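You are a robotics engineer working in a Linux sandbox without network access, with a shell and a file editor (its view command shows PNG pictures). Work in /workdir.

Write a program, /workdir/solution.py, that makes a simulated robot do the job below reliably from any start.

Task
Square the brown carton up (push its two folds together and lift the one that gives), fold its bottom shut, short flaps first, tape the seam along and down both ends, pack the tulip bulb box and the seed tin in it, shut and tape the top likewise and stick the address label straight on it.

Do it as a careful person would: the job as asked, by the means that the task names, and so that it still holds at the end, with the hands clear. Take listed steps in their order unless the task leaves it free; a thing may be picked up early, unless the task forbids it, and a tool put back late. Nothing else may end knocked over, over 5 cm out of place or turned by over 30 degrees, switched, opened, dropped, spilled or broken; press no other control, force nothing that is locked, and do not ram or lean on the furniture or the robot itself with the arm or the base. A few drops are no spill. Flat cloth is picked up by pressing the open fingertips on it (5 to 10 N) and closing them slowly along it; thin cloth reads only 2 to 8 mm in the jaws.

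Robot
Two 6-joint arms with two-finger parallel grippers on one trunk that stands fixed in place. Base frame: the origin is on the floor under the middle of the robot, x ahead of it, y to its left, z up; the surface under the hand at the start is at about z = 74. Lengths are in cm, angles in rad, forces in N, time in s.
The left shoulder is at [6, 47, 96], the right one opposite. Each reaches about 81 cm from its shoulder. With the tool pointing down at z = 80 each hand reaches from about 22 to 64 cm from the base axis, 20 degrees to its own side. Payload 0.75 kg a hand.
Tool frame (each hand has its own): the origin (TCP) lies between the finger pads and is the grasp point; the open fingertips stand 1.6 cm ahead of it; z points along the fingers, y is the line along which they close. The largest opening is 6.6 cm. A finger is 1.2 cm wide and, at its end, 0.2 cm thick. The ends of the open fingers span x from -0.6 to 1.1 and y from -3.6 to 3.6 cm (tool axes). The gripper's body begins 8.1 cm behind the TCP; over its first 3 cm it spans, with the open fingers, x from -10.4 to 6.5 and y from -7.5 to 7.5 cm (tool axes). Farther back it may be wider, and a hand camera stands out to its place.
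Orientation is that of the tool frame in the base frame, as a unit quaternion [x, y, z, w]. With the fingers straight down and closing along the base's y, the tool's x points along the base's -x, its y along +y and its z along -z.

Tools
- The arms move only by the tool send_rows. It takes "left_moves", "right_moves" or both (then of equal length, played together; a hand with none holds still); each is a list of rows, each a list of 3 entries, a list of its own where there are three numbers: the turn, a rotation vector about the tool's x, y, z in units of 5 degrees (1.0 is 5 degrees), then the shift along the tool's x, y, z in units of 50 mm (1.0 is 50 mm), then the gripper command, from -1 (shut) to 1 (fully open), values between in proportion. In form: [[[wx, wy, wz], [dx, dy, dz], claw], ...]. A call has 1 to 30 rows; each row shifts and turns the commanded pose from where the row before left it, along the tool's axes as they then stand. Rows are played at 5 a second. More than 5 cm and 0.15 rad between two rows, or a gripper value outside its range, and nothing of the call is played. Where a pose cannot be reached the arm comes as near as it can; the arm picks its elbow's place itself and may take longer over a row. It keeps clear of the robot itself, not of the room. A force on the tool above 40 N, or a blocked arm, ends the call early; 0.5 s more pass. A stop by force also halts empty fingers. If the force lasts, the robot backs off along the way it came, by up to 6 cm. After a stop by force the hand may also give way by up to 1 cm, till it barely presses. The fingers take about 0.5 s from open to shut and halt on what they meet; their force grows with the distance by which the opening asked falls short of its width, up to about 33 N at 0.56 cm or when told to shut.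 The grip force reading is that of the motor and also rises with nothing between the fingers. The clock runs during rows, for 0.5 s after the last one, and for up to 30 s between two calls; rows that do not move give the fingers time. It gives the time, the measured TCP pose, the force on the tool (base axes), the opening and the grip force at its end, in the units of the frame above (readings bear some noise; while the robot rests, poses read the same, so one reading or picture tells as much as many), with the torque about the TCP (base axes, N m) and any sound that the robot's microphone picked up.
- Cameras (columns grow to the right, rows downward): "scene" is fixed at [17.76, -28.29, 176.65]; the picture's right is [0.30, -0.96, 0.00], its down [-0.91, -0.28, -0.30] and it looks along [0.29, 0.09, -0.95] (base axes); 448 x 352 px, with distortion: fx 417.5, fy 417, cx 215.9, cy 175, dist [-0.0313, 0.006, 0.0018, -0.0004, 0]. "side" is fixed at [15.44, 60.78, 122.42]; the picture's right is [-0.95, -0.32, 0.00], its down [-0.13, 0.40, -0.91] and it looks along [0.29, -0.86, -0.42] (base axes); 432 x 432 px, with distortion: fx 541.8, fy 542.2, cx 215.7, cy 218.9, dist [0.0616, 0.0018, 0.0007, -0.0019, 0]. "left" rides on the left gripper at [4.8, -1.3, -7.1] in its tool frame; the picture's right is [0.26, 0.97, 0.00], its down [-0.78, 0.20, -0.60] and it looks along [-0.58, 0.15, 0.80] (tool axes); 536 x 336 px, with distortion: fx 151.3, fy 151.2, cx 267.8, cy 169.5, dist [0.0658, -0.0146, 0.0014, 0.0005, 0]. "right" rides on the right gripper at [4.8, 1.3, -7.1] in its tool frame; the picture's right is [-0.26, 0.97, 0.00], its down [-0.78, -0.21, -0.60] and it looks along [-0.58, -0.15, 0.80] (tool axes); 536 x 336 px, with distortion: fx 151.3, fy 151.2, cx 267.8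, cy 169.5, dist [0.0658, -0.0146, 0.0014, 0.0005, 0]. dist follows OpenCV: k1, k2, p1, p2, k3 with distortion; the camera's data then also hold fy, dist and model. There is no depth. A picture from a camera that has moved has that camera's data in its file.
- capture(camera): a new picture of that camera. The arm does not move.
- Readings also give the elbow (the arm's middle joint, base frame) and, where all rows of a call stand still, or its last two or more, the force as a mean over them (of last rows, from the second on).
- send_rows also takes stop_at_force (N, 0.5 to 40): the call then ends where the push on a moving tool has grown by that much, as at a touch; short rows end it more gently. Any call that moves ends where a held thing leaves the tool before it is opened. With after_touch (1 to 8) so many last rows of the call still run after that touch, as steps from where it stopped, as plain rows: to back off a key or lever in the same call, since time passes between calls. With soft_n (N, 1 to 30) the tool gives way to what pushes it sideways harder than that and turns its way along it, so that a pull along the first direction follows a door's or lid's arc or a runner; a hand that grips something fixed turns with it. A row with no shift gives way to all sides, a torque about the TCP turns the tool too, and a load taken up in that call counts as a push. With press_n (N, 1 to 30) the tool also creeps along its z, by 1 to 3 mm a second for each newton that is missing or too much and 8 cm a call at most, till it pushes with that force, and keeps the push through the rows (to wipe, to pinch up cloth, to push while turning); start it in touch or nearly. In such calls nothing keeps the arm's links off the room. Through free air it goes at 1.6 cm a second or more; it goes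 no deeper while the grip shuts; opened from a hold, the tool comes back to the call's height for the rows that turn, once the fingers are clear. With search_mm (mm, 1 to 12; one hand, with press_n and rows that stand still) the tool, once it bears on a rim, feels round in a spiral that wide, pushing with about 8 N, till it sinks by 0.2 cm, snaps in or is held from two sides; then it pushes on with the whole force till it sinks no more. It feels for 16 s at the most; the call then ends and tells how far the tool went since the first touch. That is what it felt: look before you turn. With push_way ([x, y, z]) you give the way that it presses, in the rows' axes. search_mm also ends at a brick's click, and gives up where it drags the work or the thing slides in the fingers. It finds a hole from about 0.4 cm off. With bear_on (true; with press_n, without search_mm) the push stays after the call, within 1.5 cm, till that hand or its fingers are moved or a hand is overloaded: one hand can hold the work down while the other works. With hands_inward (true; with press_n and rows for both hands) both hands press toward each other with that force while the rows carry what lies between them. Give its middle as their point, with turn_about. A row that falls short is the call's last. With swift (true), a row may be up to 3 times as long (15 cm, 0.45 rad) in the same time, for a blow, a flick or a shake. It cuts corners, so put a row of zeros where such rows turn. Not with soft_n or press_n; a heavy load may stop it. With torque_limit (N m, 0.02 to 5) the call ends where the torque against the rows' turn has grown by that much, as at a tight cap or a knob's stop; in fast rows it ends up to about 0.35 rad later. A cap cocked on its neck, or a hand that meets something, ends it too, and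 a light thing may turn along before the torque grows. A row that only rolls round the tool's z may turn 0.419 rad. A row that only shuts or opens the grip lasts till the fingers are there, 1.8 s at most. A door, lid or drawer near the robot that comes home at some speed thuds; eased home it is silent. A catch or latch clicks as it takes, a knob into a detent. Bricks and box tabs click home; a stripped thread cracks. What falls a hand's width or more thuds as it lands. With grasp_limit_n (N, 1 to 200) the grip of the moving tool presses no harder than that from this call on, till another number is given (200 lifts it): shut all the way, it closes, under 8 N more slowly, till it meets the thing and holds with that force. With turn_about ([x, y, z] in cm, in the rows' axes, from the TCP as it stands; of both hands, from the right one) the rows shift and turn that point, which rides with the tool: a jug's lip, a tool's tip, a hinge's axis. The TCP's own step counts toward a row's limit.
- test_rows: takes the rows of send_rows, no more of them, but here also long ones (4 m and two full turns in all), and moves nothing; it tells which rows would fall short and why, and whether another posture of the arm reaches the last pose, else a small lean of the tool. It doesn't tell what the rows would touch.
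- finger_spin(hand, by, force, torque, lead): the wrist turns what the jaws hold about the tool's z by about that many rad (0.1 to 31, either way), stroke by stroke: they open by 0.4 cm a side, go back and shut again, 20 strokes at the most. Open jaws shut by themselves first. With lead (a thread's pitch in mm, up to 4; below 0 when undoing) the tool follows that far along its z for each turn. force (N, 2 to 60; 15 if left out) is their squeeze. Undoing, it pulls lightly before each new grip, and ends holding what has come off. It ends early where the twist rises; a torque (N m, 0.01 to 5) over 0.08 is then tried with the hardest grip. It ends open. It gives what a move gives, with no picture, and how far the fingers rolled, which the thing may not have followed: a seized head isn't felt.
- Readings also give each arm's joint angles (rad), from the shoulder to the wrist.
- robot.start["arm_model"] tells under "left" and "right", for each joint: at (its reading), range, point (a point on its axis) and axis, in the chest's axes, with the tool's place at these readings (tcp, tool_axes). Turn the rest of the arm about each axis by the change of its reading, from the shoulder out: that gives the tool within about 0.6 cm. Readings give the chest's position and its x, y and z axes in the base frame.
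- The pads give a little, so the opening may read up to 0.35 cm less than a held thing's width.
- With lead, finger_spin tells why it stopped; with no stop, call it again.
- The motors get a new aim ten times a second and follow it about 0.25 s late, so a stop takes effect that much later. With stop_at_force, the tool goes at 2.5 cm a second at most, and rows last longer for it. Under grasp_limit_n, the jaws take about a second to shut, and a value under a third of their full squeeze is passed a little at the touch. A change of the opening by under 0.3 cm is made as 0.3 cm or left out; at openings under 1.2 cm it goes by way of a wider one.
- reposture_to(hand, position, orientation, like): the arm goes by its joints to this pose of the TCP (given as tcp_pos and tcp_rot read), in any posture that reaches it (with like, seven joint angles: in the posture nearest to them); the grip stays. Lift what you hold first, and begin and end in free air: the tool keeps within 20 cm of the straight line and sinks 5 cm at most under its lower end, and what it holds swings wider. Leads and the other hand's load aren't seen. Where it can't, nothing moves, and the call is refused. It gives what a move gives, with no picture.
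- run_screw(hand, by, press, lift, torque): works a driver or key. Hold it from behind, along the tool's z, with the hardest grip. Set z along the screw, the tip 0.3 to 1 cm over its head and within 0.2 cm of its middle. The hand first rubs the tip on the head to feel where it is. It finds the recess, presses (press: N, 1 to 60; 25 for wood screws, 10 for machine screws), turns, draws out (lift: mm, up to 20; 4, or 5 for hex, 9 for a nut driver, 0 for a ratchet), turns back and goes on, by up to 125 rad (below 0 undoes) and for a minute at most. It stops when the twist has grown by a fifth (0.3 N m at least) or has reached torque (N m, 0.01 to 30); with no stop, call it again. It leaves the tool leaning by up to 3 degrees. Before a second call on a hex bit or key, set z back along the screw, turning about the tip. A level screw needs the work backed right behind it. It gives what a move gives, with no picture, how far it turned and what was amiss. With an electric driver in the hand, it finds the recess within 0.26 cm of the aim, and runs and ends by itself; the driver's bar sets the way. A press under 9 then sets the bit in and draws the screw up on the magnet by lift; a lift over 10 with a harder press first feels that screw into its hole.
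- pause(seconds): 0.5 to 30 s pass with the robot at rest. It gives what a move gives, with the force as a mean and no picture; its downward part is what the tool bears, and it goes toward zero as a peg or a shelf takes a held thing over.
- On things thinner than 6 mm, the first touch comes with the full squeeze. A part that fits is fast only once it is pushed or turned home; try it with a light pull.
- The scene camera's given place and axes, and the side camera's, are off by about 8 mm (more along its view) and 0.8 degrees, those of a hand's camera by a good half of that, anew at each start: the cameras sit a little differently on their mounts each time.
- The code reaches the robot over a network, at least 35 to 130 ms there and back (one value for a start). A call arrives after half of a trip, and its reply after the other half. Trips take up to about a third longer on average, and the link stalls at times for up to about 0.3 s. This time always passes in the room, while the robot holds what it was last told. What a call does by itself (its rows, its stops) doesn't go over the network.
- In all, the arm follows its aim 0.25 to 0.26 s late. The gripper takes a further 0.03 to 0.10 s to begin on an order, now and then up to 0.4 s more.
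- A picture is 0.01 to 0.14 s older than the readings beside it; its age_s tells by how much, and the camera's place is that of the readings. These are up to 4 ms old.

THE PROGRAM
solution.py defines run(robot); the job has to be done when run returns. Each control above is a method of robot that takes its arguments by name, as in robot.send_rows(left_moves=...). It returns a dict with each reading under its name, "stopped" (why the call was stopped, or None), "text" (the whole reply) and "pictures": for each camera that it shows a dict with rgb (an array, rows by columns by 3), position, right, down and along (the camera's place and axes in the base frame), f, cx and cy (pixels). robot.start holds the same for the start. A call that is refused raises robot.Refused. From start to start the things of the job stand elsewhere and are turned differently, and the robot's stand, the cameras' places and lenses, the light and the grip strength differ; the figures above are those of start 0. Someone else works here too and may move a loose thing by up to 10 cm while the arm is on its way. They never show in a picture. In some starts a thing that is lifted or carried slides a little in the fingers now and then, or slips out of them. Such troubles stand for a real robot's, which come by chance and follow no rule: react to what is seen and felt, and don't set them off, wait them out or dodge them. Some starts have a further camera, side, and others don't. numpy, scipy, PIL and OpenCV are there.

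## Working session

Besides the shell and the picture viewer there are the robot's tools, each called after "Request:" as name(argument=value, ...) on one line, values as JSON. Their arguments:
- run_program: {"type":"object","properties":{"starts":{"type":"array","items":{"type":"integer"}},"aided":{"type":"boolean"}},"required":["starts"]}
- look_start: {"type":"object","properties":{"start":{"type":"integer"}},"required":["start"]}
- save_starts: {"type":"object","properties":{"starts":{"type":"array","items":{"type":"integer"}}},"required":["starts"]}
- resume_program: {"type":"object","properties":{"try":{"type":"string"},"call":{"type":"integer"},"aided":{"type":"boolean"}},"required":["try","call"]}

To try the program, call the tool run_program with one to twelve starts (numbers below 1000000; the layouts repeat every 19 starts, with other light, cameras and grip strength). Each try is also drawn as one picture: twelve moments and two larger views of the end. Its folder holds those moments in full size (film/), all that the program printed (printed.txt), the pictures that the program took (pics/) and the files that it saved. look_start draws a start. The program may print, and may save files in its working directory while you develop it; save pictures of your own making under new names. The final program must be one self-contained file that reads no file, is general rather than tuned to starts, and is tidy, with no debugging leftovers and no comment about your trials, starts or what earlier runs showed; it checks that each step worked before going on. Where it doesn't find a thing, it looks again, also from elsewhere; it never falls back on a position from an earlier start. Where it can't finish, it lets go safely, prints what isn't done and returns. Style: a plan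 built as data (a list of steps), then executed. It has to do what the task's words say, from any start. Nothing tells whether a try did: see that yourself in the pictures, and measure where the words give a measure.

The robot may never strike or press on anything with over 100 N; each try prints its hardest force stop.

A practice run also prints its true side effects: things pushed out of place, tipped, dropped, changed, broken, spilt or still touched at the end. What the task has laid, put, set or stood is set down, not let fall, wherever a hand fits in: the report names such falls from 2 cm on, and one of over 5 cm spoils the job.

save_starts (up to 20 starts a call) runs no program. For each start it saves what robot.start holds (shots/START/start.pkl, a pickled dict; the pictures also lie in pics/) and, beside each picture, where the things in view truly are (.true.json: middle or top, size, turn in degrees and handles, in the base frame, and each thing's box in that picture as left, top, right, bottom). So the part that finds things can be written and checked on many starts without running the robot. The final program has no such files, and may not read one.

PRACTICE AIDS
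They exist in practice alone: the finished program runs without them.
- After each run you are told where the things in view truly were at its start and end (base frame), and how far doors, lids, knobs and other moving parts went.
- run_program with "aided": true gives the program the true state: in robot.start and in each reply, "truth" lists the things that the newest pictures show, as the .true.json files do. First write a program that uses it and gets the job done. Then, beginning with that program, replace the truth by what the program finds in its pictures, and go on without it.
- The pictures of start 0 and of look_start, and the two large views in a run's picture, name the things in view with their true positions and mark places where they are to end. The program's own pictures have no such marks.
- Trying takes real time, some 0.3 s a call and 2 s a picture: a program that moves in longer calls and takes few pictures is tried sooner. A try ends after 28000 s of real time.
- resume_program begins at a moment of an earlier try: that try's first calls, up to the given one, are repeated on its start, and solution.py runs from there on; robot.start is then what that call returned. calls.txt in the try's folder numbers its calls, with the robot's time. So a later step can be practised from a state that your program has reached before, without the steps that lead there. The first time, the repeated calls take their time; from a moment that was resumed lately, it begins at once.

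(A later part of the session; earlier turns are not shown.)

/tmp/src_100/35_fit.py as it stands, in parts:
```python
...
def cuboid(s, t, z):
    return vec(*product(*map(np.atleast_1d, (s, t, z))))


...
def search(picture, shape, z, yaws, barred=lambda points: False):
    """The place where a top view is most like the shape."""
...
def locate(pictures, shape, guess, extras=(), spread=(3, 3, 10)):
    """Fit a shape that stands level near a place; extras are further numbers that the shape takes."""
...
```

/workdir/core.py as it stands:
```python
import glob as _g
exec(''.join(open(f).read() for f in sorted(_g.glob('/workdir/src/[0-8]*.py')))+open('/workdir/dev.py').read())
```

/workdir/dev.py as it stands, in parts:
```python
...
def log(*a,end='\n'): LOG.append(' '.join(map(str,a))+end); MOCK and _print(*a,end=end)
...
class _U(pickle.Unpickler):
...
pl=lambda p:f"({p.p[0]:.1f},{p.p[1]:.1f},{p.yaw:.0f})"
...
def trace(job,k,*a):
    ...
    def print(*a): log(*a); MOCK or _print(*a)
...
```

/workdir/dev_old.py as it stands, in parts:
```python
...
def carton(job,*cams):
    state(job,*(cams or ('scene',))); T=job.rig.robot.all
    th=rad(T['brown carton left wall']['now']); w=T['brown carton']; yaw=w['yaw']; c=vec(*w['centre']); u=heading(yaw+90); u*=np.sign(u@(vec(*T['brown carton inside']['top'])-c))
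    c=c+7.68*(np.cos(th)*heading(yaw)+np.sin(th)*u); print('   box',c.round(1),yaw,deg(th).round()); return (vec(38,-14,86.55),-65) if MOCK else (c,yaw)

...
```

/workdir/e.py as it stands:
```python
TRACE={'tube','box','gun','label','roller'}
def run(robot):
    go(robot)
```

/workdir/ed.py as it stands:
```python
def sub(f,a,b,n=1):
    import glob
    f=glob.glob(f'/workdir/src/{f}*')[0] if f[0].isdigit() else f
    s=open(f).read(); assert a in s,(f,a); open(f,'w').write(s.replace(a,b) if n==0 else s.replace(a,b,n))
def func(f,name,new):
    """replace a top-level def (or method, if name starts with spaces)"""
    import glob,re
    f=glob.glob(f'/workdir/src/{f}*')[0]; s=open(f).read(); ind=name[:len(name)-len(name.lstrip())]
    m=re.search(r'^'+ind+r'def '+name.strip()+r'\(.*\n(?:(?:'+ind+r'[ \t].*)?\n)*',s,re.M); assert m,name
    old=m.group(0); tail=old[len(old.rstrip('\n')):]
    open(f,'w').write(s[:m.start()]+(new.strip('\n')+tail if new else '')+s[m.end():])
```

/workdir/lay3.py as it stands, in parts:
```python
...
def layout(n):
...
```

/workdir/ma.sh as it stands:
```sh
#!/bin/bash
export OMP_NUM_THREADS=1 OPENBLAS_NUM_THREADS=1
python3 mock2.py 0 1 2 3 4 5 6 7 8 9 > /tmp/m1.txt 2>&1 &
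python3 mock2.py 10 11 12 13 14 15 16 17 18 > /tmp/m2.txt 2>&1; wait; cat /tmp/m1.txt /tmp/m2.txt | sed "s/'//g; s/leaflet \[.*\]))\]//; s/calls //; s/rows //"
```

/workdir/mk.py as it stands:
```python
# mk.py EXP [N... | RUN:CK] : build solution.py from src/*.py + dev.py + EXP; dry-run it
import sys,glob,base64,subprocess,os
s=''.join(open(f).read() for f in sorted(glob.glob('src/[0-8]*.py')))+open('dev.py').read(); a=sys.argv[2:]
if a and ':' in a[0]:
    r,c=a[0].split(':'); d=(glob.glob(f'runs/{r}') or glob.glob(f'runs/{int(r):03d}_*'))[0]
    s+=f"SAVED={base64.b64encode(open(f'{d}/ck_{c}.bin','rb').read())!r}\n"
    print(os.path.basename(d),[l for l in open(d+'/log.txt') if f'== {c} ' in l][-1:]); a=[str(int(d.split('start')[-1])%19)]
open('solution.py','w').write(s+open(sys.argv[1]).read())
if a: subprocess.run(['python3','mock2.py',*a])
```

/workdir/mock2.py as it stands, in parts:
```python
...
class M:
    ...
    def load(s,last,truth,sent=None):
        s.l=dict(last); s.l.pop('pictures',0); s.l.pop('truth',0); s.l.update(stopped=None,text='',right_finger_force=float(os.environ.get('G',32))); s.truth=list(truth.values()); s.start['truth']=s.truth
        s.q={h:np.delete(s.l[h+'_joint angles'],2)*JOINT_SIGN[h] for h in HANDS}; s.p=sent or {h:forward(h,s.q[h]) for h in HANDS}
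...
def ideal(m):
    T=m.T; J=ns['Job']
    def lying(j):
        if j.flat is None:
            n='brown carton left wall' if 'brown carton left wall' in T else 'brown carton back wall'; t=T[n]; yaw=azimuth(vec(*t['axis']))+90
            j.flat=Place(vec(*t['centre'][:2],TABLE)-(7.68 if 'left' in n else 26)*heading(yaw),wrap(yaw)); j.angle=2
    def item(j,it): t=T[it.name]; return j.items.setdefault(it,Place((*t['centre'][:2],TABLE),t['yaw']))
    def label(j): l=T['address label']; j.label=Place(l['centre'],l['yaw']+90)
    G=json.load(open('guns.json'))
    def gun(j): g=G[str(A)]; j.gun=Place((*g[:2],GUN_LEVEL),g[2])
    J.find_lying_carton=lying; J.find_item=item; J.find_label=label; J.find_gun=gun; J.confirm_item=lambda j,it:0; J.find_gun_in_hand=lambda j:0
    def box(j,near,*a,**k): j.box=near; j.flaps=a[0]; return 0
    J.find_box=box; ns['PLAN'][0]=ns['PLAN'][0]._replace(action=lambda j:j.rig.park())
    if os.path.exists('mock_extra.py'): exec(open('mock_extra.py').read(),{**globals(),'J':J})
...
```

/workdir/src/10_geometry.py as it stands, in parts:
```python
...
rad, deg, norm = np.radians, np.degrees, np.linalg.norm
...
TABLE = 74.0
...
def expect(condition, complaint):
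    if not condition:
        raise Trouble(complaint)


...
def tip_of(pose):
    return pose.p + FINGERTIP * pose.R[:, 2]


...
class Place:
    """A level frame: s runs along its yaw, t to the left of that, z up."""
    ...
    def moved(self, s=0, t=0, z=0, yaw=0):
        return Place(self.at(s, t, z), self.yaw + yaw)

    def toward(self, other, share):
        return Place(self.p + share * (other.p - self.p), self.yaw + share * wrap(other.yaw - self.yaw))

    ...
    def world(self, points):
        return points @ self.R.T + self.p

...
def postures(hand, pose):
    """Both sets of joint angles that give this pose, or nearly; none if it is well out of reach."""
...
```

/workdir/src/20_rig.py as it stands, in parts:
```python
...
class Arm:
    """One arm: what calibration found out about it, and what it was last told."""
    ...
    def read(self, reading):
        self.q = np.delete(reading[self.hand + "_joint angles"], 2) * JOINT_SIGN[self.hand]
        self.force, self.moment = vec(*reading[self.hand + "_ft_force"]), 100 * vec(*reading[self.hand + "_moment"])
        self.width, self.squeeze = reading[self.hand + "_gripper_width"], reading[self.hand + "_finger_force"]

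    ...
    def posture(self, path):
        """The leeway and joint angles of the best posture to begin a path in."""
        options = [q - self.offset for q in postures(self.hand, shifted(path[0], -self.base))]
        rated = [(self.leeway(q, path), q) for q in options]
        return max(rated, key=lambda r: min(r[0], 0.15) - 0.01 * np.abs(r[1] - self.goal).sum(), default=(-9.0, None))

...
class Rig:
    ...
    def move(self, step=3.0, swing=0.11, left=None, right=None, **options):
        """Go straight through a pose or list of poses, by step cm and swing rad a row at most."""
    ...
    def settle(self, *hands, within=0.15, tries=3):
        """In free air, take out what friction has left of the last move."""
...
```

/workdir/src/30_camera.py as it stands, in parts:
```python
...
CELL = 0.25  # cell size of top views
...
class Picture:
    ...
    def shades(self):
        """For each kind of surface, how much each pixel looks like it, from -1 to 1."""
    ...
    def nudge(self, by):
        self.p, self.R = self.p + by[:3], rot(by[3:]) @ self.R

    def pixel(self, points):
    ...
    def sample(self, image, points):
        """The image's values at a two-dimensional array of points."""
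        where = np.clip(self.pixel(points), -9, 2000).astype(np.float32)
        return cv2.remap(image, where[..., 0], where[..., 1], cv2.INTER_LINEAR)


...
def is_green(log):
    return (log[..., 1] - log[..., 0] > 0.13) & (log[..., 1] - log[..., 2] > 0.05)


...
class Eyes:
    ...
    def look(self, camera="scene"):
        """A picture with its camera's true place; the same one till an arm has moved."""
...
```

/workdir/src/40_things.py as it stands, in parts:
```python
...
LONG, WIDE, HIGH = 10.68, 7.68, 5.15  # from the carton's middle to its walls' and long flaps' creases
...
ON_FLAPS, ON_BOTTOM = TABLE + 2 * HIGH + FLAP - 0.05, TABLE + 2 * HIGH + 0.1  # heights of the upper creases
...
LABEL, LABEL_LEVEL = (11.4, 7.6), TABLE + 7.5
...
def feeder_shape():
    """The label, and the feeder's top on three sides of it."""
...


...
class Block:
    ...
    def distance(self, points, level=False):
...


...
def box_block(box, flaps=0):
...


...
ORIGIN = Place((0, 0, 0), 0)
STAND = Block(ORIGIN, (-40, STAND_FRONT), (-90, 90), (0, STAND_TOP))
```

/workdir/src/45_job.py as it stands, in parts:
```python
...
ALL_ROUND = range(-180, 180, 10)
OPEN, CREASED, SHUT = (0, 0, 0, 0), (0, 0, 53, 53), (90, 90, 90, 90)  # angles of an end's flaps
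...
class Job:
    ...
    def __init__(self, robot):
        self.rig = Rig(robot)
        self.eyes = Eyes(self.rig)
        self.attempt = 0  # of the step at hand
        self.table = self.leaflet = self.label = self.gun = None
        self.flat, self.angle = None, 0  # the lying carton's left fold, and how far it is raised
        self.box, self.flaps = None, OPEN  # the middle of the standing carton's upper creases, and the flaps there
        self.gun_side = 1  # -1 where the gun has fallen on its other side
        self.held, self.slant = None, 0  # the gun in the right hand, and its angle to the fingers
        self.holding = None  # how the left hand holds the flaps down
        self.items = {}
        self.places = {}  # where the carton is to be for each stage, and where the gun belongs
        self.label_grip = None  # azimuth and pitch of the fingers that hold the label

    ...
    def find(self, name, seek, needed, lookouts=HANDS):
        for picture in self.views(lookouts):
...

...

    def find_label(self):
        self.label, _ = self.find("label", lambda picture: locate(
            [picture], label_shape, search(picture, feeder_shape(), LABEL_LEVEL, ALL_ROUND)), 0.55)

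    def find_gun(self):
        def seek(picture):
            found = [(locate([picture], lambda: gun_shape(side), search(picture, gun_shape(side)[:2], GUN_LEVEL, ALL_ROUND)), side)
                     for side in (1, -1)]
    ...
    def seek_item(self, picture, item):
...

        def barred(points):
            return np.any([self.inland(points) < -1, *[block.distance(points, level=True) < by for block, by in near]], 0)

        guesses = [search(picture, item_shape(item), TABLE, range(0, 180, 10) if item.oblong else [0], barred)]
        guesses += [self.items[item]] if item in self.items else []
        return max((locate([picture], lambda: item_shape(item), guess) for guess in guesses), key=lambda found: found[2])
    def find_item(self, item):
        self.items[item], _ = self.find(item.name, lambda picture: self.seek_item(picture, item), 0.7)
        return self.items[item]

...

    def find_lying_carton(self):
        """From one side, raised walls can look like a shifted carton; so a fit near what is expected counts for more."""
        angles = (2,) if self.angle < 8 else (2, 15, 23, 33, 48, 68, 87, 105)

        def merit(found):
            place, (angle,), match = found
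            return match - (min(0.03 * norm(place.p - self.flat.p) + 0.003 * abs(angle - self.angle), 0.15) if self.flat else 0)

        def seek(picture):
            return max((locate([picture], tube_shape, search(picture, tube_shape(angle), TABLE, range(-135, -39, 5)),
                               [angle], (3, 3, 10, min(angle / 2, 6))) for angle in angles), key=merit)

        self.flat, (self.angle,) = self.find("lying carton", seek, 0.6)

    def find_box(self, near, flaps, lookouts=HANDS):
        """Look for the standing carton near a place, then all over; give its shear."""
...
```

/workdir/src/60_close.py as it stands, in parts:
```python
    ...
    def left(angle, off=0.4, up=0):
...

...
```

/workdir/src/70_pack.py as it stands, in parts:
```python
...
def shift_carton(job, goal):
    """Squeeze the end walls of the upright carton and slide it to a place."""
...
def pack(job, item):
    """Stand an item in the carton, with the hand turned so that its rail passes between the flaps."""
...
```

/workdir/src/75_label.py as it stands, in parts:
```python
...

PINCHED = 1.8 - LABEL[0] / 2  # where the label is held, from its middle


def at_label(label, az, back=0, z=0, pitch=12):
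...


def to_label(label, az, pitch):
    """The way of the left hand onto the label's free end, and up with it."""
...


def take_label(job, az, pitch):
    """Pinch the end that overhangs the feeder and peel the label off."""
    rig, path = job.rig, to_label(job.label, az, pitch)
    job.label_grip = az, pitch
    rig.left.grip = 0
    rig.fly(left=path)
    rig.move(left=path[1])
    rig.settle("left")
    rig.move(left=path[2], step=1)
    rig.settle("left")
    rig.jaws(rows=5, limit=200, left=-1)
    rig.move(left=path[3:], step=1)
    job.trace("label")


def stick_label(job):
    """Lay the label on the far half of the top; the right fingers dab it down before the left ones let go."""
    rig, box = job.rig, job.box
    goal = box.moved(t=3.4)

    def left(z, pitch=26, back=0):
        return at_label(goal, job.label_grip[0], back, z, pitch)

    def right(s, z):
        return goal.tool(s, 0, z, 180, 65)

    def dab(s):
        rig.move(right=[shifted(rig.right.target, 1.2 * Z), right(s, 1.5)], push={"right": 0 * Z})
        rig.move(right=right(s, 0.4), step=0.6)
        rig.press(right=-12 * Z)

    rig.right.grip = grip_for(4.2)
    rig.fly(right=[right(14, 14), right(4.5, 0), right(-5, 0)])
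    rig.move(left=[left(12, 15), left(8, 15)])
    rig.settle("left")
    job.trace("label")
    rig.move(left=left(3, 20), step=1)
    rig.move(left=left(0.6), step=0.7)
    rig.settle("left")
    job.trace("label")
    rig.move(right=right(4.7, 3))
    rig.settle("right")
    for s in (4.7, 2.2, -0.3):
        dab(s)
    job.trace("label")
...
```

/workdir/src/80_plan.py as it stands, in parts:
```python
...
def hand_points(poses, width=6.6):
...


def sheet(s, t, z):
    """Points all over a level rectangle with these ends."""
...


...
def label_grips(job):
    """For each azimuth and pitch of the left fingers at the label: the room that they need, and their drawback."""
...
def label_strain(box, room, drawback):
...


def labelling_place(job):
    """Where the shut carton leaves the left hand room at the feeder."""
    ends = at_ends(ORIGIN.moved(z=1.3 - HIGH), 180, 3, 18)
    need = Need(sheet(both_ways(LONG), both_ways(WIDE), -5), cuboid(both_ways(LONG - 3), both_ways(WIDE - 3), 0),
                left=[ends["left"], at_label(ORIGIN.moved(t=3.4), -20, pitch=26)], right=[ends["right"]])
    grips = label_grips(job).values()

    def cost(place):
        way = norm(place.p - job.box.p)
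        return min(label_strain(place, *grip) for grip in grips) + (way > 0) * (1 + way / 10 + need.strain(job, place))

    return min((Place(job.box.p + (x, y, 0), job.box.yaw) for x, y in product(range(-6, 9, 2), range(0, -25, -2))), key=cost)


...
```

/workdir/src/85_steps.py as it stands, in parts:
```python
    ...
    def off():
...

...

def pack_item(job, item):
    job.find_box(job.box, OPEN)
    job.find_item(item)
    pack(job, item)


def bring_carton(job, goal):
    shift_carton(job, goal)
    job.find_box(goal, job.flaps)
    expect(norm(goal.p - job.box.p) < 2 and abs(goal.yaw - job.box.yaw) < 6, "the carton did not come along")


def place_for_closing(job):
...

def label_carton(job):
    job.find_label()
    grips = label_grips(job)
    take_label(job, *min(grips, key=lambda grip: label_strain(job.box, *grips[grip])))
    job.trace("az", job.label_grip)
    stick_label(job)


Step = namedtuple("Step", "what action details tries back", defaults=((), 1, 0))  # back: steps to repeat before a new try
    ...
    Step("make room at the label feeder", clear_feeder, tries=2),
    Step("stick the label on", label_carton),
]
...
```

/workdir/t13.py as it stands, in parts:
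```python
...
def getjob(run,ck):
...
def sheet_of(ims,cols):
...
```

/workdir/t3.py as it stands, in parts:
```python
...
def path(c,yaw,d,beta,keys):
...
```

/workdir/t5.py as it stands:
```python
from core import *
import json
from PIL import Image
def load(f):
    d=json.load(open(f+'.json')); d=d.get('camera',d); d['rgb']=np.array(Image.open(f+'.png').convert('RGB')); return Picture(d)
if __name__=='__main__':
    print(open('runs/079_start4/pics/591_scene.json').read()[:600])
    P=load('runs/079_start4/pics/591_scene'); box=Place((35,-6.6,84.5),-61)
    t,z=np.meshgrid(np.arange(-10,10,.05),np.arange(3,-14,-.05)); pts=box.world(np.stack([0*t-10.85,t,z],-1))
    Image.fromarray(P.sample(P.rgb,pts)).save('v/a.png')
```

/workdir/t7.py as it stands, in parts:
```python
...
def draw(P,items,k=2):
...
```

View /workdir/v/a.png

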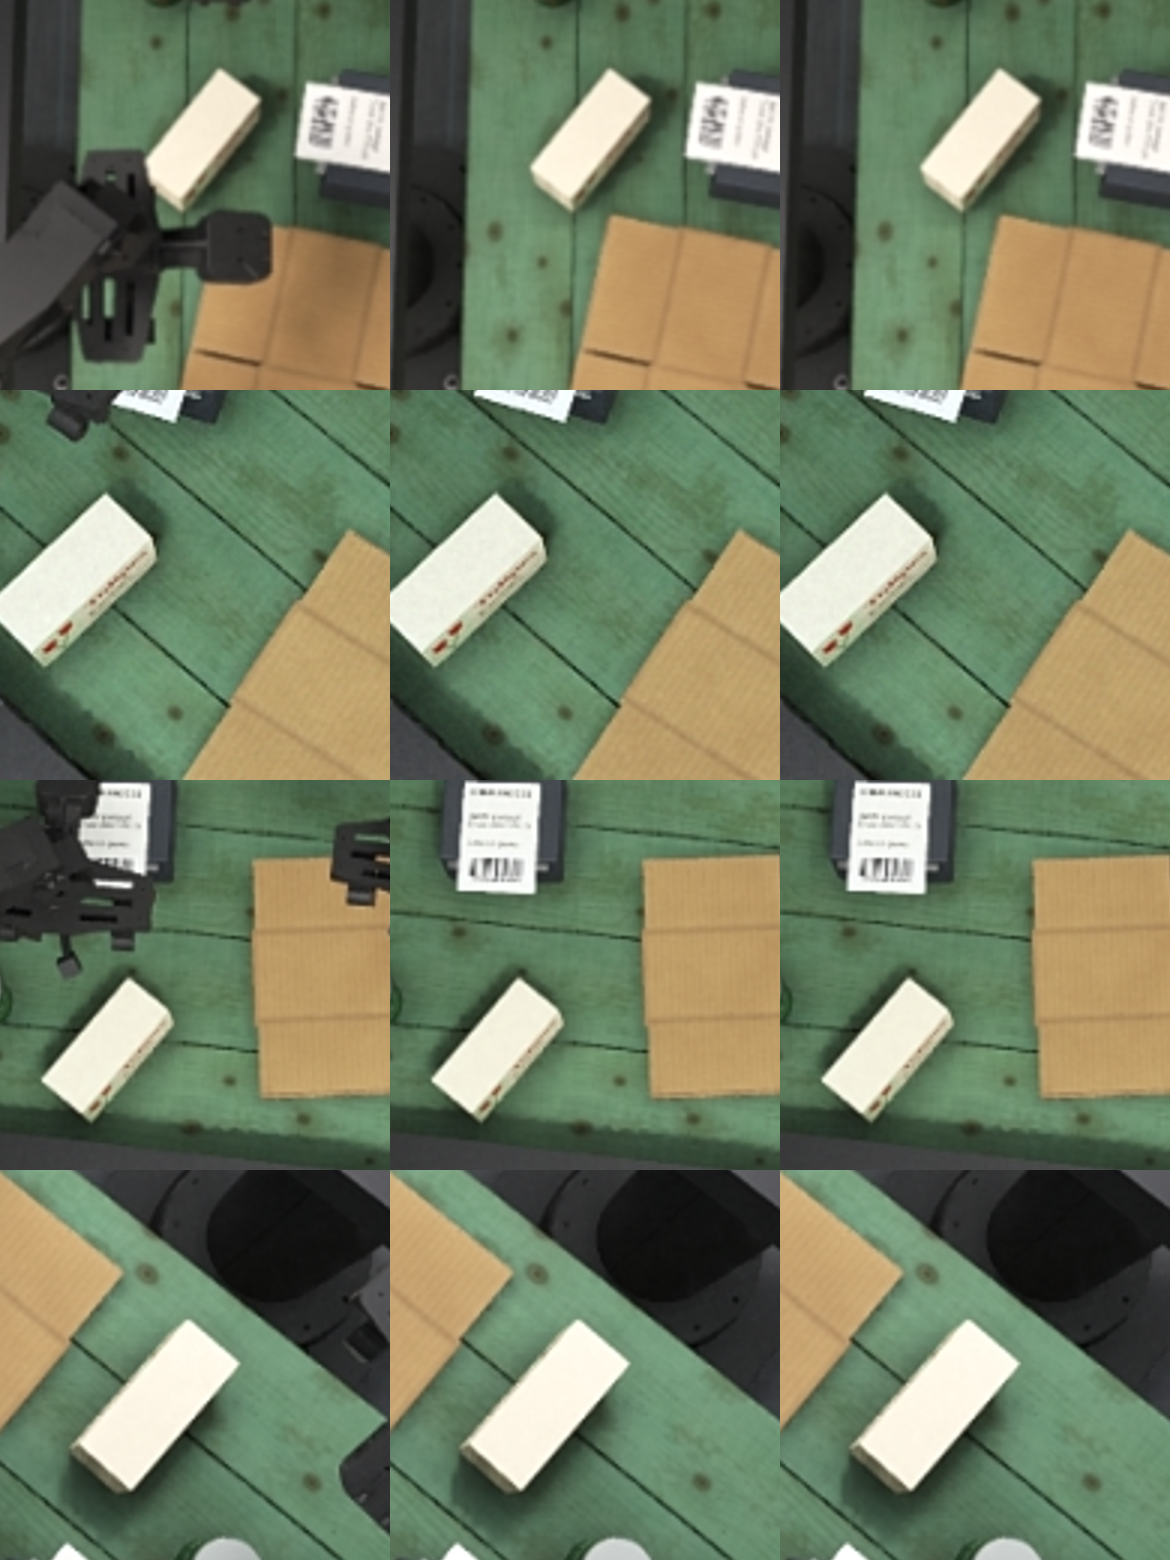

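```bash
cd /workdir && cat > t33.py <<'E'
from t13 import *
import re
def pics(run):
    caps=[int(l.split()[0]) for l in open(f'runs/{run}/calls.txt') if 'capture' in l]
    fs=[f for f in sorted(glob.glob(f'runs/{run}/pics/*.png'),key=lambda f:int(f.split('/')[-1].split('_')[0])) if '/000_' not in f]
    return list(zip(caps,fs))
def call_of(run,step): return int(re.search(rf'== {step} call (\d+)',open(f'runs/{run}/log.txt').read()).group(1))
_E={}
def scene_at(run,n):
    """first scene picture at or after call n"""
    if run not in _E: _E[run]=getjob(run,1).eyes.scene_error
    f=[f for c,f in pics(run) if c>=n and 'scene' in f][0]; P=load(f[:-4]); P.nudge(_E[run]); P.covered=False; return P
def crop(P,p,items=(),k=2,half=22):
    c=P.pixel(p); r=norm(P.pixel(p+half*X)-c); b=[int(v*k) for v in (c[0]-r,c[1]-r,c[0]+r,c[1]+r)]
    return draw(P,items,k).crop(b).resize((260,260),Image.BICUBIC)
if __name__=='__main__':
  ims=[]
  for st in (15,16,17):
    for run in ('105_start41','105_start44','105_start46','105_start20'):
        j=getjob(run,st); P=scene_at(run,call_of(run,st))
        ims.append(crop(P,j.box.p,half=17))
        g=j.box.world(cuboid(np.arange(-LONG,LONG,0.5),np.arange(-WIDE,WIDE,0.5),-3))[None]
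        print(run,st,[(s,float((P.sample(P.shades[s],g)>0).sum()/4)) for s in ('metal','pale')])
  sheet_of(ims,4)
E
python3 t33.py
```

```text
105_start41 15 [('metal', 0.0), ('pale', 0.0)]
105_start44 15 [('metal', 0.5), ('pale', 0.25)]
105_start46 15 [('metal', 0.0), ('pale', 0.0)]
105_start20 15 [('metal', 0.0), ('pale', 0.0)]
105_start41 16 [('metal', 60.75), ('pale', 56.75)]
105_start44 16 [('metal', 66.25), ('pale', 59.0)]
105_start46 16 [('metal', 63.25), ('pale', 61.0)]
105_start20 16 [('metal', 54.5), ('pale', 49.75)]
105_start41 17 [('metal', 88.25), ('pale', 80.75)]
105_start44 17 [('metal', 91.0), ('pale', 83.5)]
105_start46 17 [('metal', 85.5), ('pale', 83.25)]
105_start20 17 [('metal', 78.75), ('pale', 73.75)]
```

View /workdir/v/a.png

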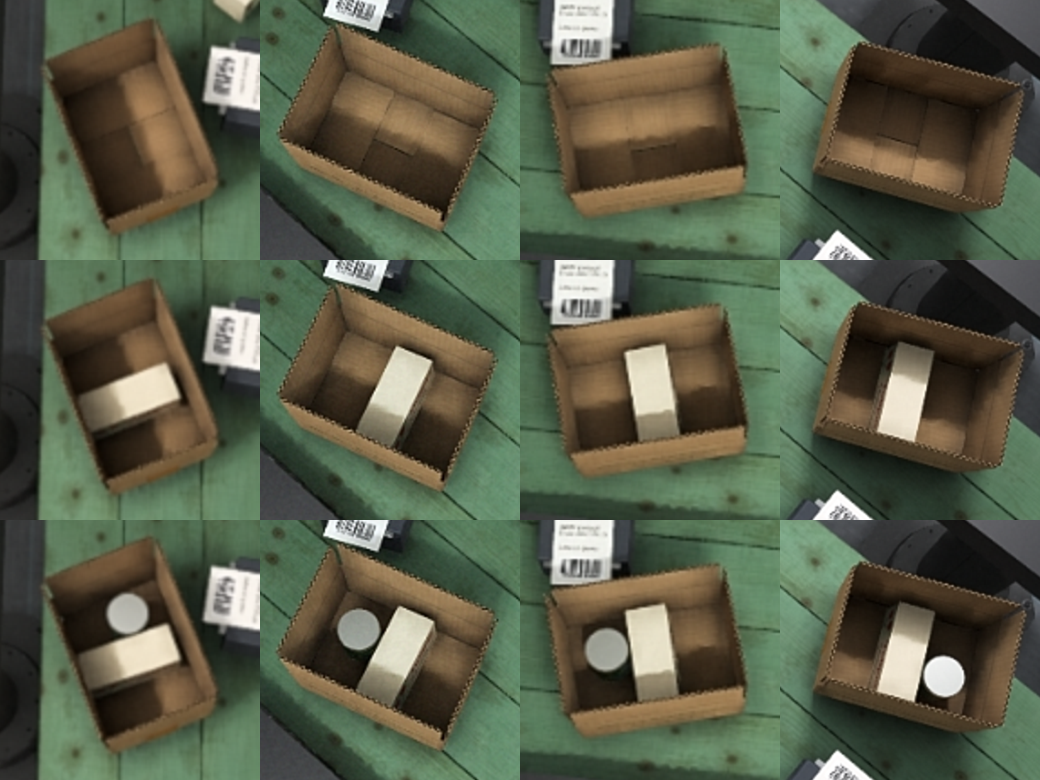

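```bash
cd /workdir && for r in 097_start5 100_start8 100_start9 105_start41 105_start44 105_start46; do echo $r; grep "^   label\|   az (" runs/$r/log.txt | cut -c1-70; done; sed -n '/^class Place/,/^def [a-z]/p' src/10_geometry.py; grep -n "^def aim" -A8 src/10_geometry.py;  grep -n "^def tip" -A4 src/10_geometry.py; grep -n "^def wrap" -A3 src/10_geometry.py
```

```text
097_start5
   label [-11.9  15.5  10.1] 87 26 [91.9, 97.1]
   label [-0.5  3.6  6.5] -2 28 [88.1, 93.7]
   label [0.1 3.3 1.4] -4 18 [84.4, 87.1]
   label [0.1 3.2 1.4] -4 17 [84.4, 87.1]
   label [-0.1  3.3  0.6] -4 6 [84.4, 85.6]
   label [-3.9  3.5  0.1] 7 0 [84.4, 84.5]
100_start8
   label [-13.3  10.8   9.9] 69 27 [91.7, 96.9]
   label [-0.9  3.7  5.9] -1 30 [87.5, 93.2]
   label [-0.3  3.3  2. ] -2 25 [84.7, 88.2]
   label [-0.1  3.6  1.2] -1 11 [84.5, 86.7]
   label [-0.3  3.6  0.5] -1 2 [84.7, 85.2]
   label [-0.1  3.3  0.3] -1 2 [84.5, 84.8]
100_start9
   label [-19.4  15.3   9.9] 50 27 [91.8, 96.8]
   label [-0.6  3.5  5.8] 0 30 [87.5, 93.0]
   label [-0.1  3.5  1. ] -1 6 [84.4, 86.3]
   label [-0.1  3.5  0.9] -1 4 [84.4, 86.1]
   label [-0.2  3.5  0.5] -1 0 [84.4, 85.3]
   label [-0.1  3.3  0.1] -1 0 [84.4, 84.5]
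105_start41
   label [-11.7  11.6  10. ] 53 27 [91.9, 96.9]
   label [-0.7  2.8  6.1] -1 30 [87.8, 93.3]
   label [0.  2.5 1.1] -2 7 [84.4, 86.5]
   label [-0.   2.7  1. ] -2 6 [84.4, 86.4]
   label [-0.2  2.6  0.5] -2 0 [84.4, 85.4]
   label [-0.2  2.6  0.1] -2 0 [84.4, 84.5]
105_start44
   label [-16.7  12.6   9.8] 82 34 [91.0, 97.4]
   label [-1.   3.2  5.9] -2 30 [87.6, 93.0]
   label [-0.3  3.2  1. ] -2 6 [84.4, 86.4]
   label [-0.3  3.2  1. ] -2 5 [84.4, 86.3]
   label [-0.5  3.3  0.5] -2 0 [84.4, 85.3]
   label [-0.4  3.   0.1] -2 0 [84.4, 84.5]
105_start46
   label [-13.9  11.1  10. ] 67 27 [91.9, 97.0]
   label [-0.8  3.5  5.7] 0 30 [87.3, 93.0]
   label [-0.2  3.3  1.7] -1 23 [84.4, 87.7]
   label [-0.2  3.4  1.2] 1 11 [84.4, 86.7]
   label [-0.5  3.6  0.2] 3 0 [84.4, 84.8]
   label [-0.4  3.3  0.2] 3 0 [84.5, 84.7]
class Place:
    """A level frame: s runs along its yaw, t to the left of that, z up."""

    def __init__(self, p, yaw):
        self.p, self.yaw, self.R = vec(*p), yaw, turn(Z, yaw)

    def way(self, s=0, t=0, z=0):
        return self.R @ vec(s, t, z)

    def at(self, s=0, t=0, z=0):
        return self.p + self.way(s, t, z)

    def moved(self, s=0, t=0, z=0, yaw=0):
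        return Place(self.at(s, t, z), self.yaw + yaw)

    def toward(self, other, share):
        return Place(self.p + share * (other.p - self.p), self.yaw + share * wrap(other.yaw - self.yaw))

    def local(self, points):
        return (points - self.p) @ self.R

    def world(self, points):
        return points @ self.R.T + self.p

    def pose(self, pose):
        return Pose(self.world(pose.p), self.R @ pose.R)

    def tool(self, s, t, z, az, pitch, roll=0):
        """The TCP pose with the fingertips at a point of this frame, aimed in this frame."""
        return tip(self.at(s, t, z), aim(self.yaw + az, pitch, roll))


# ---------------------------------------------------------------- kinematics

SHOULDER = {"left": vec(6, 47, 96), "right": vec(6, -47, 96)}
JOINT_SIGN = {"left": vec(-1, 1, 1, -1, 1, -1), "right": np.ones(6)}
JOINT_LOW = vec(-3.054, -1.815, 0.35, -3.054, -1.832, -3.054)
JOINT_HIGH = vec(3.054, 1.221, 3.106, 3.054, 2.199, 3.054)
UPPER_ARM, FOREARM, HAND = vec(5.955, 0, 30), 30.0, 20.0
STIFFNESS = vec(80, 320, 320, 60, 200, 11)  # N m / rad
FRICTION = rad(vec(0.1, 0.75, 0.55, 0.2, 0.25, 0.2))  # how far a joint rests short of its aim
SAG = rad(vec(0, 0.9, 0.5, 0, 0, 0))


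def chain(hand, q):
86:def aim(az, pitch, roll=0.0):
87-    """Tool pointing along az, pitch below level; at roll 0 the jaws close level, bulky side up."""
88-    return turn(Z, az) @ turn(Y, 90 + pitch) @ turn(Z, roll)
89-
90-
91-def frame(z, x):
92-    z = unit(z)
93-    x = unit(x - z * (x @ z))
94-    return np.column_stack([x, np.cross(z, x), z])
97:def tip(p, R):
98-    """The TCP pose that puts the middle of the fingertips at p."""
99-    return Pose(p - FINGERTIP * R[:, 2], R)
100-
101-
102:def tip_of(pose):
103-    return pose.p + FINGERTIP * pose.R[:, 2]
104-
105-
106-def shifted(pose, by):
82:def wrap(angle, period=360.0):
83-    return (angle + period / 2) % period - period / 2
84-
85-
```

```bash
cd /workdir && cat ed.py && python3 - <<'E'
from ed import *
sub('45','''        self.items = {}
''','''        self.items, self.filled = {}, 0  # where the items are, and how much of the carton's floor they cover
''')
sub('45','''    def find_lying_carton(self):''','''    def contents(self):
        """The area within the open carton that is not card."""
        picture, points = self.eyes.look(), cuboid(*[np.arange(1 - half, half - 1, CELL) for half in (LONG, WIDE)], -3)
        other = (picture.shades["metal"] > 0) | is_green(picture.log)
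        return picture.sample(other.astype(np.float32), self.box.world(points)[None]).sum() * CELL**2

    def find_lying_carton(self):''')
func('45','find_label','''    def find_label(self):
        def barred(points):
            return box_block(self.box).distance(points, level=True) < 0 if self.box else False

        self.label, _ = self.find("label", lambda picture: locate(
            [picture], label_shape, search(picture, feeder_shape(), LABEL_LEVEL, ALL_ROUND, barred)), 0.55)
''') if 0 else sub('45','''        self.label, _ = self.find("label", lambda picture: locate(
            [picture], label_shape, search(picture, feeder_shape(), LABEL_LEVEL, ALL_ROUND)), 0.55)''','''        def barred(points):
            return box_block(self.box).distance(points, level=True) < 2 if self.box else False

        self.label, _ = self.find("label", lambda picture: locate(
            [picture], label_shape, search(picture, feeder_shape(), LABEL_LEVEL, ALL_ROUND, barred)), 0.55)''')
func('85','pack_item','''def pack_item(job, item):
    def inside():
        job.find_box(job.box, OPEN)
        job.trace("floor", job.contents())
        return (job.contents() > job.filled + item.length * item.width / 3
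                or box_block(job.box).distance(job.find_item(item).p, level=True) < 0)

    if not inside():
        pack(job, item)
        expect(inside(), f"the {item.name} is not in the carton")
    job.filled = job.contents()
''')
func('85','bring_carton','''def bring_carton(job, goal):
    """On a new try, aim past the goal by what was missing."""
    shift_carton(job, goal.toward(job.box, -0.7 * (job.attempt > 0 and norm(goal.p - job.box.p) < 4)))
    job.find_box(goal, job.flaps)
    expect(max(norm(goal.p - job.box.p), abs(goal.yaw - job.box.yaw) / 3) < 2 + job.attempt, "the carton did not come along")
''')
func('85','label_carton','''def fetch_label(job):
    job.find_label()
    grips = label_grips(job)
    take_label(job, *min(grips, key=lambda grip: label_strain(job.box, *grips[grip])))
    job.trace("az", job.label_grip)
    picture, hanging = job.eyes.look(), Place(tip_of(job.rig.left.pose), job.box.yaw).world(sheet((1.5, 6), (-2.5, 2.5), -1.5))
    job.trace("floor", picture.sample(picture.shades["pale"], hanging[None]).mean())
    expect(picture.sample(picture.shades["pale"], hanging[None]).mean() > -0.6, "the label is not in the fingers")


def label_carton(job):
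    stick_label(job)
    job.find_box(job.box, SHUT)
    label, _ = job.find("label", lambda picture: locate([picture], label_shape, job.box.moved(t=LABEL_SIDE)), 0.5)
    expect(abs(label.yaw - job.box.yaw) < 10, "the label is not straight")
''')
sub('85','''    Step("stick the label on", label_carton),''','''    Step("peel the label off the feeder", fetch_label, tries=3),
    Step("stick the label on", label_carton),''')
sub('75','''PINCHED = 1.8 - LABEL[0] / 2  # where the label is held, from its middle
''','''PINCHED = 1.8 - LABEL[0] / 2  # where the label is held, from its middle
LABEL_SIDE = 3.4  # how far beyond the seam its middle goes
''')
sub('75','''and peel the label off."""''','''peel the label off and bring it over the carton."""''')
sub('75','overhangs the feeder peel','overhangs the feeder, peel')
sub('75','''    rig.move(left=path[3:], step=1)
    job.trace("label")
''','''    rig.move(left=path[3:], step=1)
    rig.move(left=[at_label(job.box.moved(t=LABEL_SIDE), az, 0, z, 15) for z in (12, 8)])
    rig.settle("left")
    job.trace("label")
''')
sub('75','''    rig.move(left=[left(12, 15), left(8, 15)])
    rig.settle("left")
    job.trace("label")
''','')
sub('75','goal = box.moved(t=3.4)','goal = box.moved(t=LABEL_SIDE)')
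sub('80','at_label(ORIGIN.moved(t=3.4)','at_label(ORIGIN.moved(t=LABEL_SIDE)')
E
cat mock2.py
```

```text
def sub(f,a,b,n=1):
    import glob
    f=glob.glob(f'/workdir/src/{f}*')[0] if f[0].isdigit() else f
    s=open(f).read(); assert a in s,(f,a); open(f,'w').write(s.replace(a,b) if n==0 else s.replace(a,b,n))
def func(f,name,new):
    """replace a top-level def (or method, if name starts with spaces)"""
    import glob,re
    f=glob.glob(f'/workdir/src/{f}*')[0]; s=open(f).read(); ind=name[:len(name)-len(name.lstrip())]
    m=re.search(r'^'+ind+r'def '+name.strip()+r'\(.*\n(?:(?:'+ind+r'[ \t].*)?\n)*',s,re.M); assert m,name
    old=m.group(0); tail=old[len(old.rstrip('\n')):]
    open(f,'w').write(s[:m.start()]+(new.strip('\n')+tail if new else '')+s[m.end():])
import sys,pickle,json,numpy as np,os,io,contextlib,traceback,glob,time
os.environ['MOCK']='1'
ns={'__name__':'sol'}; exec(compile(open('solution.py').read(),'solution.py','exec'),ns); globals().update({k:v for k,v in ns.items() if not k.startswith('__')})
from scipy.spatial import cKDTree
def blk(x,y,z): return np.stack(np.meshgrid(*[np.linspace(a,b,int((b-a)/1.5)+2) for a,b in (x,y,z)]),-1).reshape(-1,3)
BODY=np.vstack([blk((-1.3,1.3),(-7.5,7.5),(-9.8,-7.5)),blk((-10.6,-2),(-2.3,2.3),(-14,-10)),blk((2,5.3),(-2,2),(-9.3,-7.2)),blk((6.4,6.5),(-2,2),(-8.4,-8.3)),blk((-2.5,2.5),(-3,3),(-22,-10))])
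def cloud(h,q,w):
    P,J=chain(h,q); f=np.array([[x*(0.6+0.28*min(d,7)),y*(w/2+k*(0.2+0.33*min(d,6))),1.6-d] for d in range(10) for x in (-1,0,1) for y in (-1,1) for k in (0,1)])
    arm=[p+d for p in np.linspace(J[2][0],J[4][0],12) for d in 2.5*np.vstack([np.eye(3),-np.eye(3)])]
    return np.vstack([np.vstack([BODY,f])@P.R.T+P.p,arm])
def where(): return [f.name+':'+str(f.lineno) for f in traceback.extract_stack() if f.filename=='solution.py' and f.lineno>L0 and f.lineno<L1][-1:]
src=open('solution.py').read().split('\n'); L0=[i for i,l in enumerate(src) if 'squaring the carton' in l][0]; L1=[i for i,l in enumerate(src) if 'development harness' in l][0]
class M:
    class Refused(Exception): pass
    job=None; step=0
    def __init__(s,a):
        s.start=pickle.load(open(f'shots/{a}/start.pkl','rb')); T={}
        for f in sorted(glob.glob(f'shots/{a}/pics/*.true.json')): T.update({t['name']:t for t in json.load(open(f))['things']})
        s.load(s.start,T); s.n=0; s.near={}; s.m=9; s.rows=0; s.T=T
    def load(s,last,truth,sent=None):
        s.l=dict(last); s.l.pop('pictures',0); s.l.pop('truth',0); s.l.update(stopped=None,text='',right_finger_force=float(os.environ.get('G',32))); s.truth=list(truth.values()); s.start['truth']=s.truth
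        s.q={h:np.delete(s.l[h+'_joint angles'],2)*JOINT_SIGN[h] for h in HANDS}; s.p=sent or {h:forward(h,s.q[h]) for h in HANDS}
    def warn(s,what,d):
        w=where(); k=f"{s.step}.{w[0].split(':')[0] if w else ''} {what}"; s.near[k]=round(min(float(d),s.near.get(k,9)),2 if 'room' in what else 1)
    def send_rows(s,**k):
        for i in range(max(len(k.get(h+'_moves',[])) for h in HANDS)):
          C={}
          for h in HANDS:
            for w,d,g in k.get(h+'_moves',[])[i:i+1]:
                assert norm(d)<=1.0001 and norm(w)*rad(5)<=0.1501 and abs(g)<=1,(w,d,g)
                p,R=s.p[h]; s.p[h]=Pose(p+R@np.array(d)*5,R@rot(np.array(w)*rad(5))); q=inverse(h,s.p[h],s.q[h]); s.rows+=1
                if np.abs(q-s.q[h]).max()>0.45: s.warn(h[0]+' jump room',-np.abs(q-s.q[h]).max())
                s.q[h]=q
                if room(q)<0.02: s.warn(h[0]+' room'+str(np.argmin(np.r_[np.minimum(q-JOINT_LOW,JOINT_HIGH-q),abs(q[4])-0.1])),room(q))
                s.l[h+'_gripper_width']=min(max(3.3*(g+1),s.floor(h)),4.4 if 'pin_short' in (where() or [''])[0] else 9)
                j=s.job
                if j and j.label and j.gun and j.leaflet is not None:
                    C[h]=c=cloud(h,s.q[h],s.l[h+'_gripper_width']); c[:,2]+=max(0,74-c[:,2].min()); B={'stand':[STAND],'leaflet':j.leaflet}; w=(where() or [''])[0].split(':')[0]
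                    if h=='right' and j.rig.right.lever.any(): g=np.vstack([drum(12.4,2.5,(-2.5,2.5),5.5),drum(23.45,-3.27,(-2.6,2.6),1.25)]); c=np.vstack([c,(g@j.held.R.T+j.held.p)@s.p[h].R.T+s.p[h].p])
                    if w!='take_label': B['feeder']=feeder_blocks(j.label)
                    else: B['feeder']=feeder_blocks(j.label)[:1]; B['box']=[Block(j.box,both_ways(LONG+0.2),both_ways(WIDE+0.2),(-11,0.3))]
                    if w not in('take_gun','return_gun') and j.held is None: B['gun']=gun_blocks(j.gun)
                    if w!='carry': B.update({it.name[:3]:[item_block(it,p)] for it,p in j.items.items() if p.p[2]==TABLE})
                    for n,bs in B.items():
                        d=min([b.distance(c).min() for b in bs]+[9])
                        if d<(0.7 if w!='take_label' or n!='feeder' else -0.2):
                            s.warn(h[0]+' '+n,d)
                            if os.environ.get('D'): i=np.argmin(np.min([b.distance(c) for b in bs],0)); print(s.step,h,n,round(d,1),c[i].round(1),((c[i]-s.p[h].p)@s.p[h].R).round(1),s.p[h].p.round(1),file=sys.stderr)
            s.l[h+'_joint angles']=list(np.insert(s.q[h]*JOINT_SIGN[h],2,0))
          if norm(s.p['left'].p-s.p['right'].p)<30:
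            A,B=[C[h] if h in C else cloud(h,s.q[h],s.l[h+'_gripper_width']) for h in HANDS]; d=cKDTree(A).query(B,distance_upper_bound=3)[0].min()
            if d<1.0: s.warn('hands',d)
        for h in HANDS: s.l[h+'_joint angles']=list(np.insert(s.q[h]*JOINT_SIGN[h],2,0))
        s.n+=1; return dict(s.l,text='heard: rip, snap' if 'roll' in (where() or [''])[0] else '')
    def floor(s,h):
        w=[f.name for f in traceback.extract_stack()]; return 5.3 if 'carry' in w else 2.2 if h=='right' and ('take_gun' in w or 'tape_seam' in w or 'return_gun' in w) else 0
    def reposture_to(s,hand,position,orientation,like):
        s.p[hand]=Pose(np.array(position),Rotation.from_quat(orientation).as_matrix()); s.q[hand]=np.delete(like,2)*JOINT_SIGN[hand]; return s.send_rows()
    def capture(s,camera): return {'pictures':s.start['pictures'],'truth':s.truth}
    def pause(s,seconds): return dict(s.l)
if not os.environ.get('FF'): ns['STIFFNESS']=STIFFNESS*1e3; ns['SAG']=0*SAG; ns['FRICTION']=0*FRICTION
def ideal(m):
    T=m.T; J=ns['Job']
    def lying(j):
        if j.flat is None:
            n='brown carton left wall' if 'brown carton left wall' in T else 'brown carton back wall'; t=T[n]; yaw=azimuth(vec(*t['axis']))+90
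            j.flat=Place(vec(*t['centre'][:2],TABLE)-(7.68 if 'left' in n else 26)*heading(yaw),wrap(yaw)); j.angle=2
    def item(j,it): t=T[it.name]; return j.items.setdefault(it,Place((*t['centre'][:2],TABLE),t['yaw']))
    def label(j): l=T['address label']; j.label=Place(l['centre'],l['yaw']+90)
    G=json.load(open('guns.json'))
    def gun(j): g=G[str(A)]; j.gun=Place((*g[:2],GUN_LEVEL),g[2])
    J.find_lying_carton=lying; J.find_item=item; J.find_label=label; J.find_gun=gun; J.confirm_item=lambda j,it:0; J.find_gun_in_hand=lambda j:0
    def box(j,near,*a,**k): j.box=near; j.flaps=a[0]; return 0
    J.find_box=box; ns['PLAN'][0]=ns['PLAN'][0]._replace(action=lambda j:j.rig.park())
    if os.path.exists('mock_extra.py'): exec(open('mock_extra.py').read(),{**globals(),'J':J})
for A in sys.argv[1:]:
    m=M(A); ideal(m); o=io.StringIO(); t0=time.time()
    try:
        with contextlib.redirect_stdout(o): ns['run'](m)
        print(A,'calls',m.n,'rows',m.rows,f'{time.time()-t0:.0f}s',m.near,*[l for l in o.getvalue().split('\n') if l.startswith(('Trouble','GAVE'))or os.environ.get('P') and l.startswith(('   places','   az','   pinch'))],sep=' ')
    except Exception as e:
        print(A,o.getvalue()[-300:]); print(''.join(traceback.format_exception(e)[2:])[-900:])
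    if os.environ.get('V'): print(o.getvalue())
```

```bash
cd /workdir && python3 - <<'E'
from ed import *
sub('85','''    picture, hanging = job.eyes.look(), Place(tip_of(job.rig.left.pose), job.box.yaw).world(sheet((1.5, 6), (-2.5, 2.5), -1.5))
    job.trace("floor", picture.sample(picture.shades["pale"], hanging[None]).mean())
    expect(picture.sample(picture.shades["pale"], hanging[None]).mean() > -0.6, "the label is not in the fingers")
''','''    ahead = Place(tip_of(job.rig.left.pose), job.box.yaw).moved(4, 0, -2)
    expect(job.bright_area(ahead, 3, 4) > 8, "the label is not in the fingers")
''')
func('45','    contents','''    def bright_area(self, place, *halves):
        """How much of a level rectangle shows paper or metal."""
        picture, points = self.eyes.look(), place.world(cuboid(*[np.arange(-half, half, CELL) for half in halves], 0))
        self.trace("floor", (picture.sample(picture.shades["metal"], points[None]) > 0).sum() * CELL**2)
        return (picture.sample(picture.shades["metal"], points[None]) > 0).sum() * CELL**2
''')
func('85','pack_item','''def pack_item(job, item):
    def contents():
        return job.bright_area(job.box.moved(z=-3), LONG - 0.5, WIDE - 0.5)

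    def inside():
        job.find_box(job.box, OPEN)
        return (contents() > job.filled + item.length * item.width / 3
                or box_block(job.box).distance(job.find_item(item).p, level=True) < 0)

    if not inside():
        pack(job, item)
        expect(inside(), f"the {item.name} is not in the carton")
    job.filled = contents()
''')
sub('45','self.seek_item(picture, item), 0.7)','self.seek_item(picture, item), 0.6)')
E
cat > mock_extra.py <<'E'
def _ba(j,place,*h):
    if h==(3,4): return 30
    return sum(it.length*it.width for it,p in j.items.items() if p.p[2]!=TABLE)
J.bright_area=_ba
J.find=lambda j,name,*a:(j.box.moved(t=3.4),0)
E
python3 mk.py e.py && ./ma.sh | cut -c1-330
```

```text
0 438 3146 17s {7.stand_carton r stand: 0.5}
1 423 3042 17s {7.stand_carton r stand: 0.6, 25.take_label l box: 0.2}
2 424 2959 17s {25.take_label l box: 0.1}
3 424 3030 17s {7.stand_carton r stand: 0.5}
4 409 2939 17s {7.stand_carton r stand: 0.5, 14.go r gun: 0.4}
5 438 3120 18s {}
6 424 2997 17s {7.stand_carton r stand: 0.3}
7 424 3041 17s {}
8 424 3006 17s {7.stand_carton r stand: 0.5, 25.take_label l stand: -0.0}
9 410 2971 15s {7.stand_carton r stand: 0.6}
10 425 3038 17s {25.take_label l stand: 0.2}
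11 439 3144 17s {2.carry l feeder: -0.1, 14.go l stand: 0.7}
12 423 2993 17s {}
13 435 3007 17s {6.overbend_carton l feeder: 0.5, 10.shift_hold l room1: 0.01, 10.shift_hold l room2: 0.01, 12.shift_hold l room2: 0.01, 12.shift_hold l room1: 0.01, 17.shift_carton l stand: 0.7, 19.fold_far_flap l room2: 0.0, 19.fold_far_flap l feeder: 0.3, 20.fold_near_flap l feeder: 0.3, 20.shift_hold l feeder: 0.3, 20.shift_
14 424 3065 17s {7.stand_carton r stand: 0.3}
15 422 3091 17s {}
16 409 2973 17s {14.go l stand: 0.6, 14.turn_over l stand: 0.6}
17 433 3136 18s {6.overbend_carton l feeder: 0.1, 14.go l feeder: -0.1, 14.turn_over l feeder: 0.0, 25.take_label l stand: -1.4} Trouble with peel the label off the feeder: the left hand cannot reach [38. -5. 97.] Trouble with peel the label off the feeder: the left hand cannot reach [38. -5. 97.] Trouble with peel the label off
18 425 3099 17s {}
```

```bash
cd /workdir && cat > t34.py <<'E'
from lay3 import *
for n in (17,8,10,1,2):
    s,T,L=layout(n); l=T['address label']; lab=Place(l['centre'],l['yaw']+90); a=Arm('left',s); print(n,pl(lab))
    box=Place((39,-11,ON_BOTTOM),-60)
    for az,pitch in product((-20,-30,-10,-40),(12,20)):
        way=to_label(lab,az,pitch); more=[at_label(box.moved(t=3.4),az,0,z,p) for z,p in ((12,15),(8,15),(0,26))]
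        l1,q=a.posture(way); print('  ',az,pitch,round(l1,2),round(a.posture(way+more)[0],2),q.round(2) if q is not None else '', 'stand',STAND.distance(hand_points(way[1:5],3.3)).min().round(1))
    if n==17: print([[q.round(2) for q in postures('left',p)] for p in (way[-1],more[0])])
E
python3 t34.py | head -24; grep -n "^def room" -A8 src/10_geometry.py; grep -n "^def raised" -A14 src/10_geometry.py
```

```text
17 (36.1,19.0,36)
   -20 12 0.45 0.21 [-1.51  0.38  2.    1.27  1.57  2.31] stand -2.5
   -20 20 0.52 0.27 [-1.49  0.31  1.99  1.18  1.48  2.4 ] stand -2.3
   -30 12 0.5 0.31 [-1.53  0.28  2.18  1.39  1.45  2.26] stand -2.4
   -30 20 0.51 0.28 [-1.5   0.2   2.16  1.3   1.35  2.38] stand -2.7
   -10 12 0.39 0.08 [-1.48  0.48  1.81  1.17  1.69  2.36] stand -2.5
   -10 20 0.47 0.16 [-1.46  0.42  1.81  1.09  1.61  2.42] stand -1.4
   -40 12 0.47 0.32 [-1.52  0.18  2.35 -1.6  -1.33 -0.94] stand -2.4
   -40 20 0.49 0.28 [-1.49  0.09  2.32 -1.7  -1.22 -0.79] stand -2.7
[[array([-1.54,  0.18,  2.15,  1.38,  1.26,  2.43]), array([-1.54,  0.18,  2.15, -1.76, -1.26, -0.71])], [array([-0.71,  0.66,  1.4 , -1.57,  0.98,  0.42]), array([-0.71,  0.66,  1.4 ,  1.57, -0.98, -2.73])]]
8 (48.3,6.1,5)
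   -20 12 0.41 0.32 [-1.19  0.38  2.01 -1.23 -0.99 -0.84] stand -0.7
   -20 20 0.48 0.28 [-1.18  0.32  1.97 -1.41 -0.85 -0.66] stand 2.6
   -30 12 0.45 0.33 [-1.11  0.3   2.14 -0.93 -0.86 -1.01] stand -0.0
   -30 20 0.48 0.28 [-1.09  0.24  2.09 -1.13 -0.69 -0.8 ] stand 2.6
   -10 12 0.36 0.29 [-1.25  0.47  1.84 -1.45 -1.13 -0.72] stand -0.7
   -10 20 0.43 0.28 [-1.23  0.41  1.81 -1.61 -1.03 -0.56] stand 2.5
   -40 12 0.47 0.33 [-0.99  0.25  2.22 -0.55 -0.76 -1.23] stand 2.1
   -40 20 0.44 0.28 [-0.98  0.19  2.18 -0.72 -0.54 -1.06] stand 2.6
10 (49.9,14.2,7)
   -20 12 0.49 0.34 [-1.07  0.24  2.24 -1.08 -0.97 -0.98] stand 0.2
   -20 20 0.48 0.32 [-1.05  0.18  2.2  -1.26 -0.81 -0.79] stand 2.6
   -30 12 0.5 0.37 [-0.96  0.18  2.35 -0.74 -0.86 -1.16] stand 1.3
   -30 20 0.48 0.33 [-0.94  0.11  2.3  -0.92 -0.65 -0.97] stand 2.6
212:def room(q):
213-    """How far (rad) the nearest joint limit is, or the straight wrist, where the arm loses an axis."""
214-    return -9.0 if q is None else min((q - JOINT_LOW).min(), (JOINT_HIGH - q).min(), abs(q[4]) - 0.1)
205:def raised(hand, q, height=106):
206-    """The posture with the shoulder lifted till the hand is high above all things."""
207-    pose = forward(hand, q)
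208-    lift = (height - tip_of(pose)[2]) / norm((pose.p - SHOULDER[hand])[:2])
209-    return q - vec(0, np.clip(lift, 0, min(0.7, q[1] - JOINT_LOW[1] - 0.1)), 0, 0, 0, 0)
210-
211-
212-def room(q):
213-    """How far (rad) the nearest joint limit is, or the straight wrist, where the arm loses an axis."""
214-    return -9.0 if q is None else min((q - JOINT_LOW).min(), (JOINT_HIGH - q).min(), abs(q[4]) - 0.1)
```

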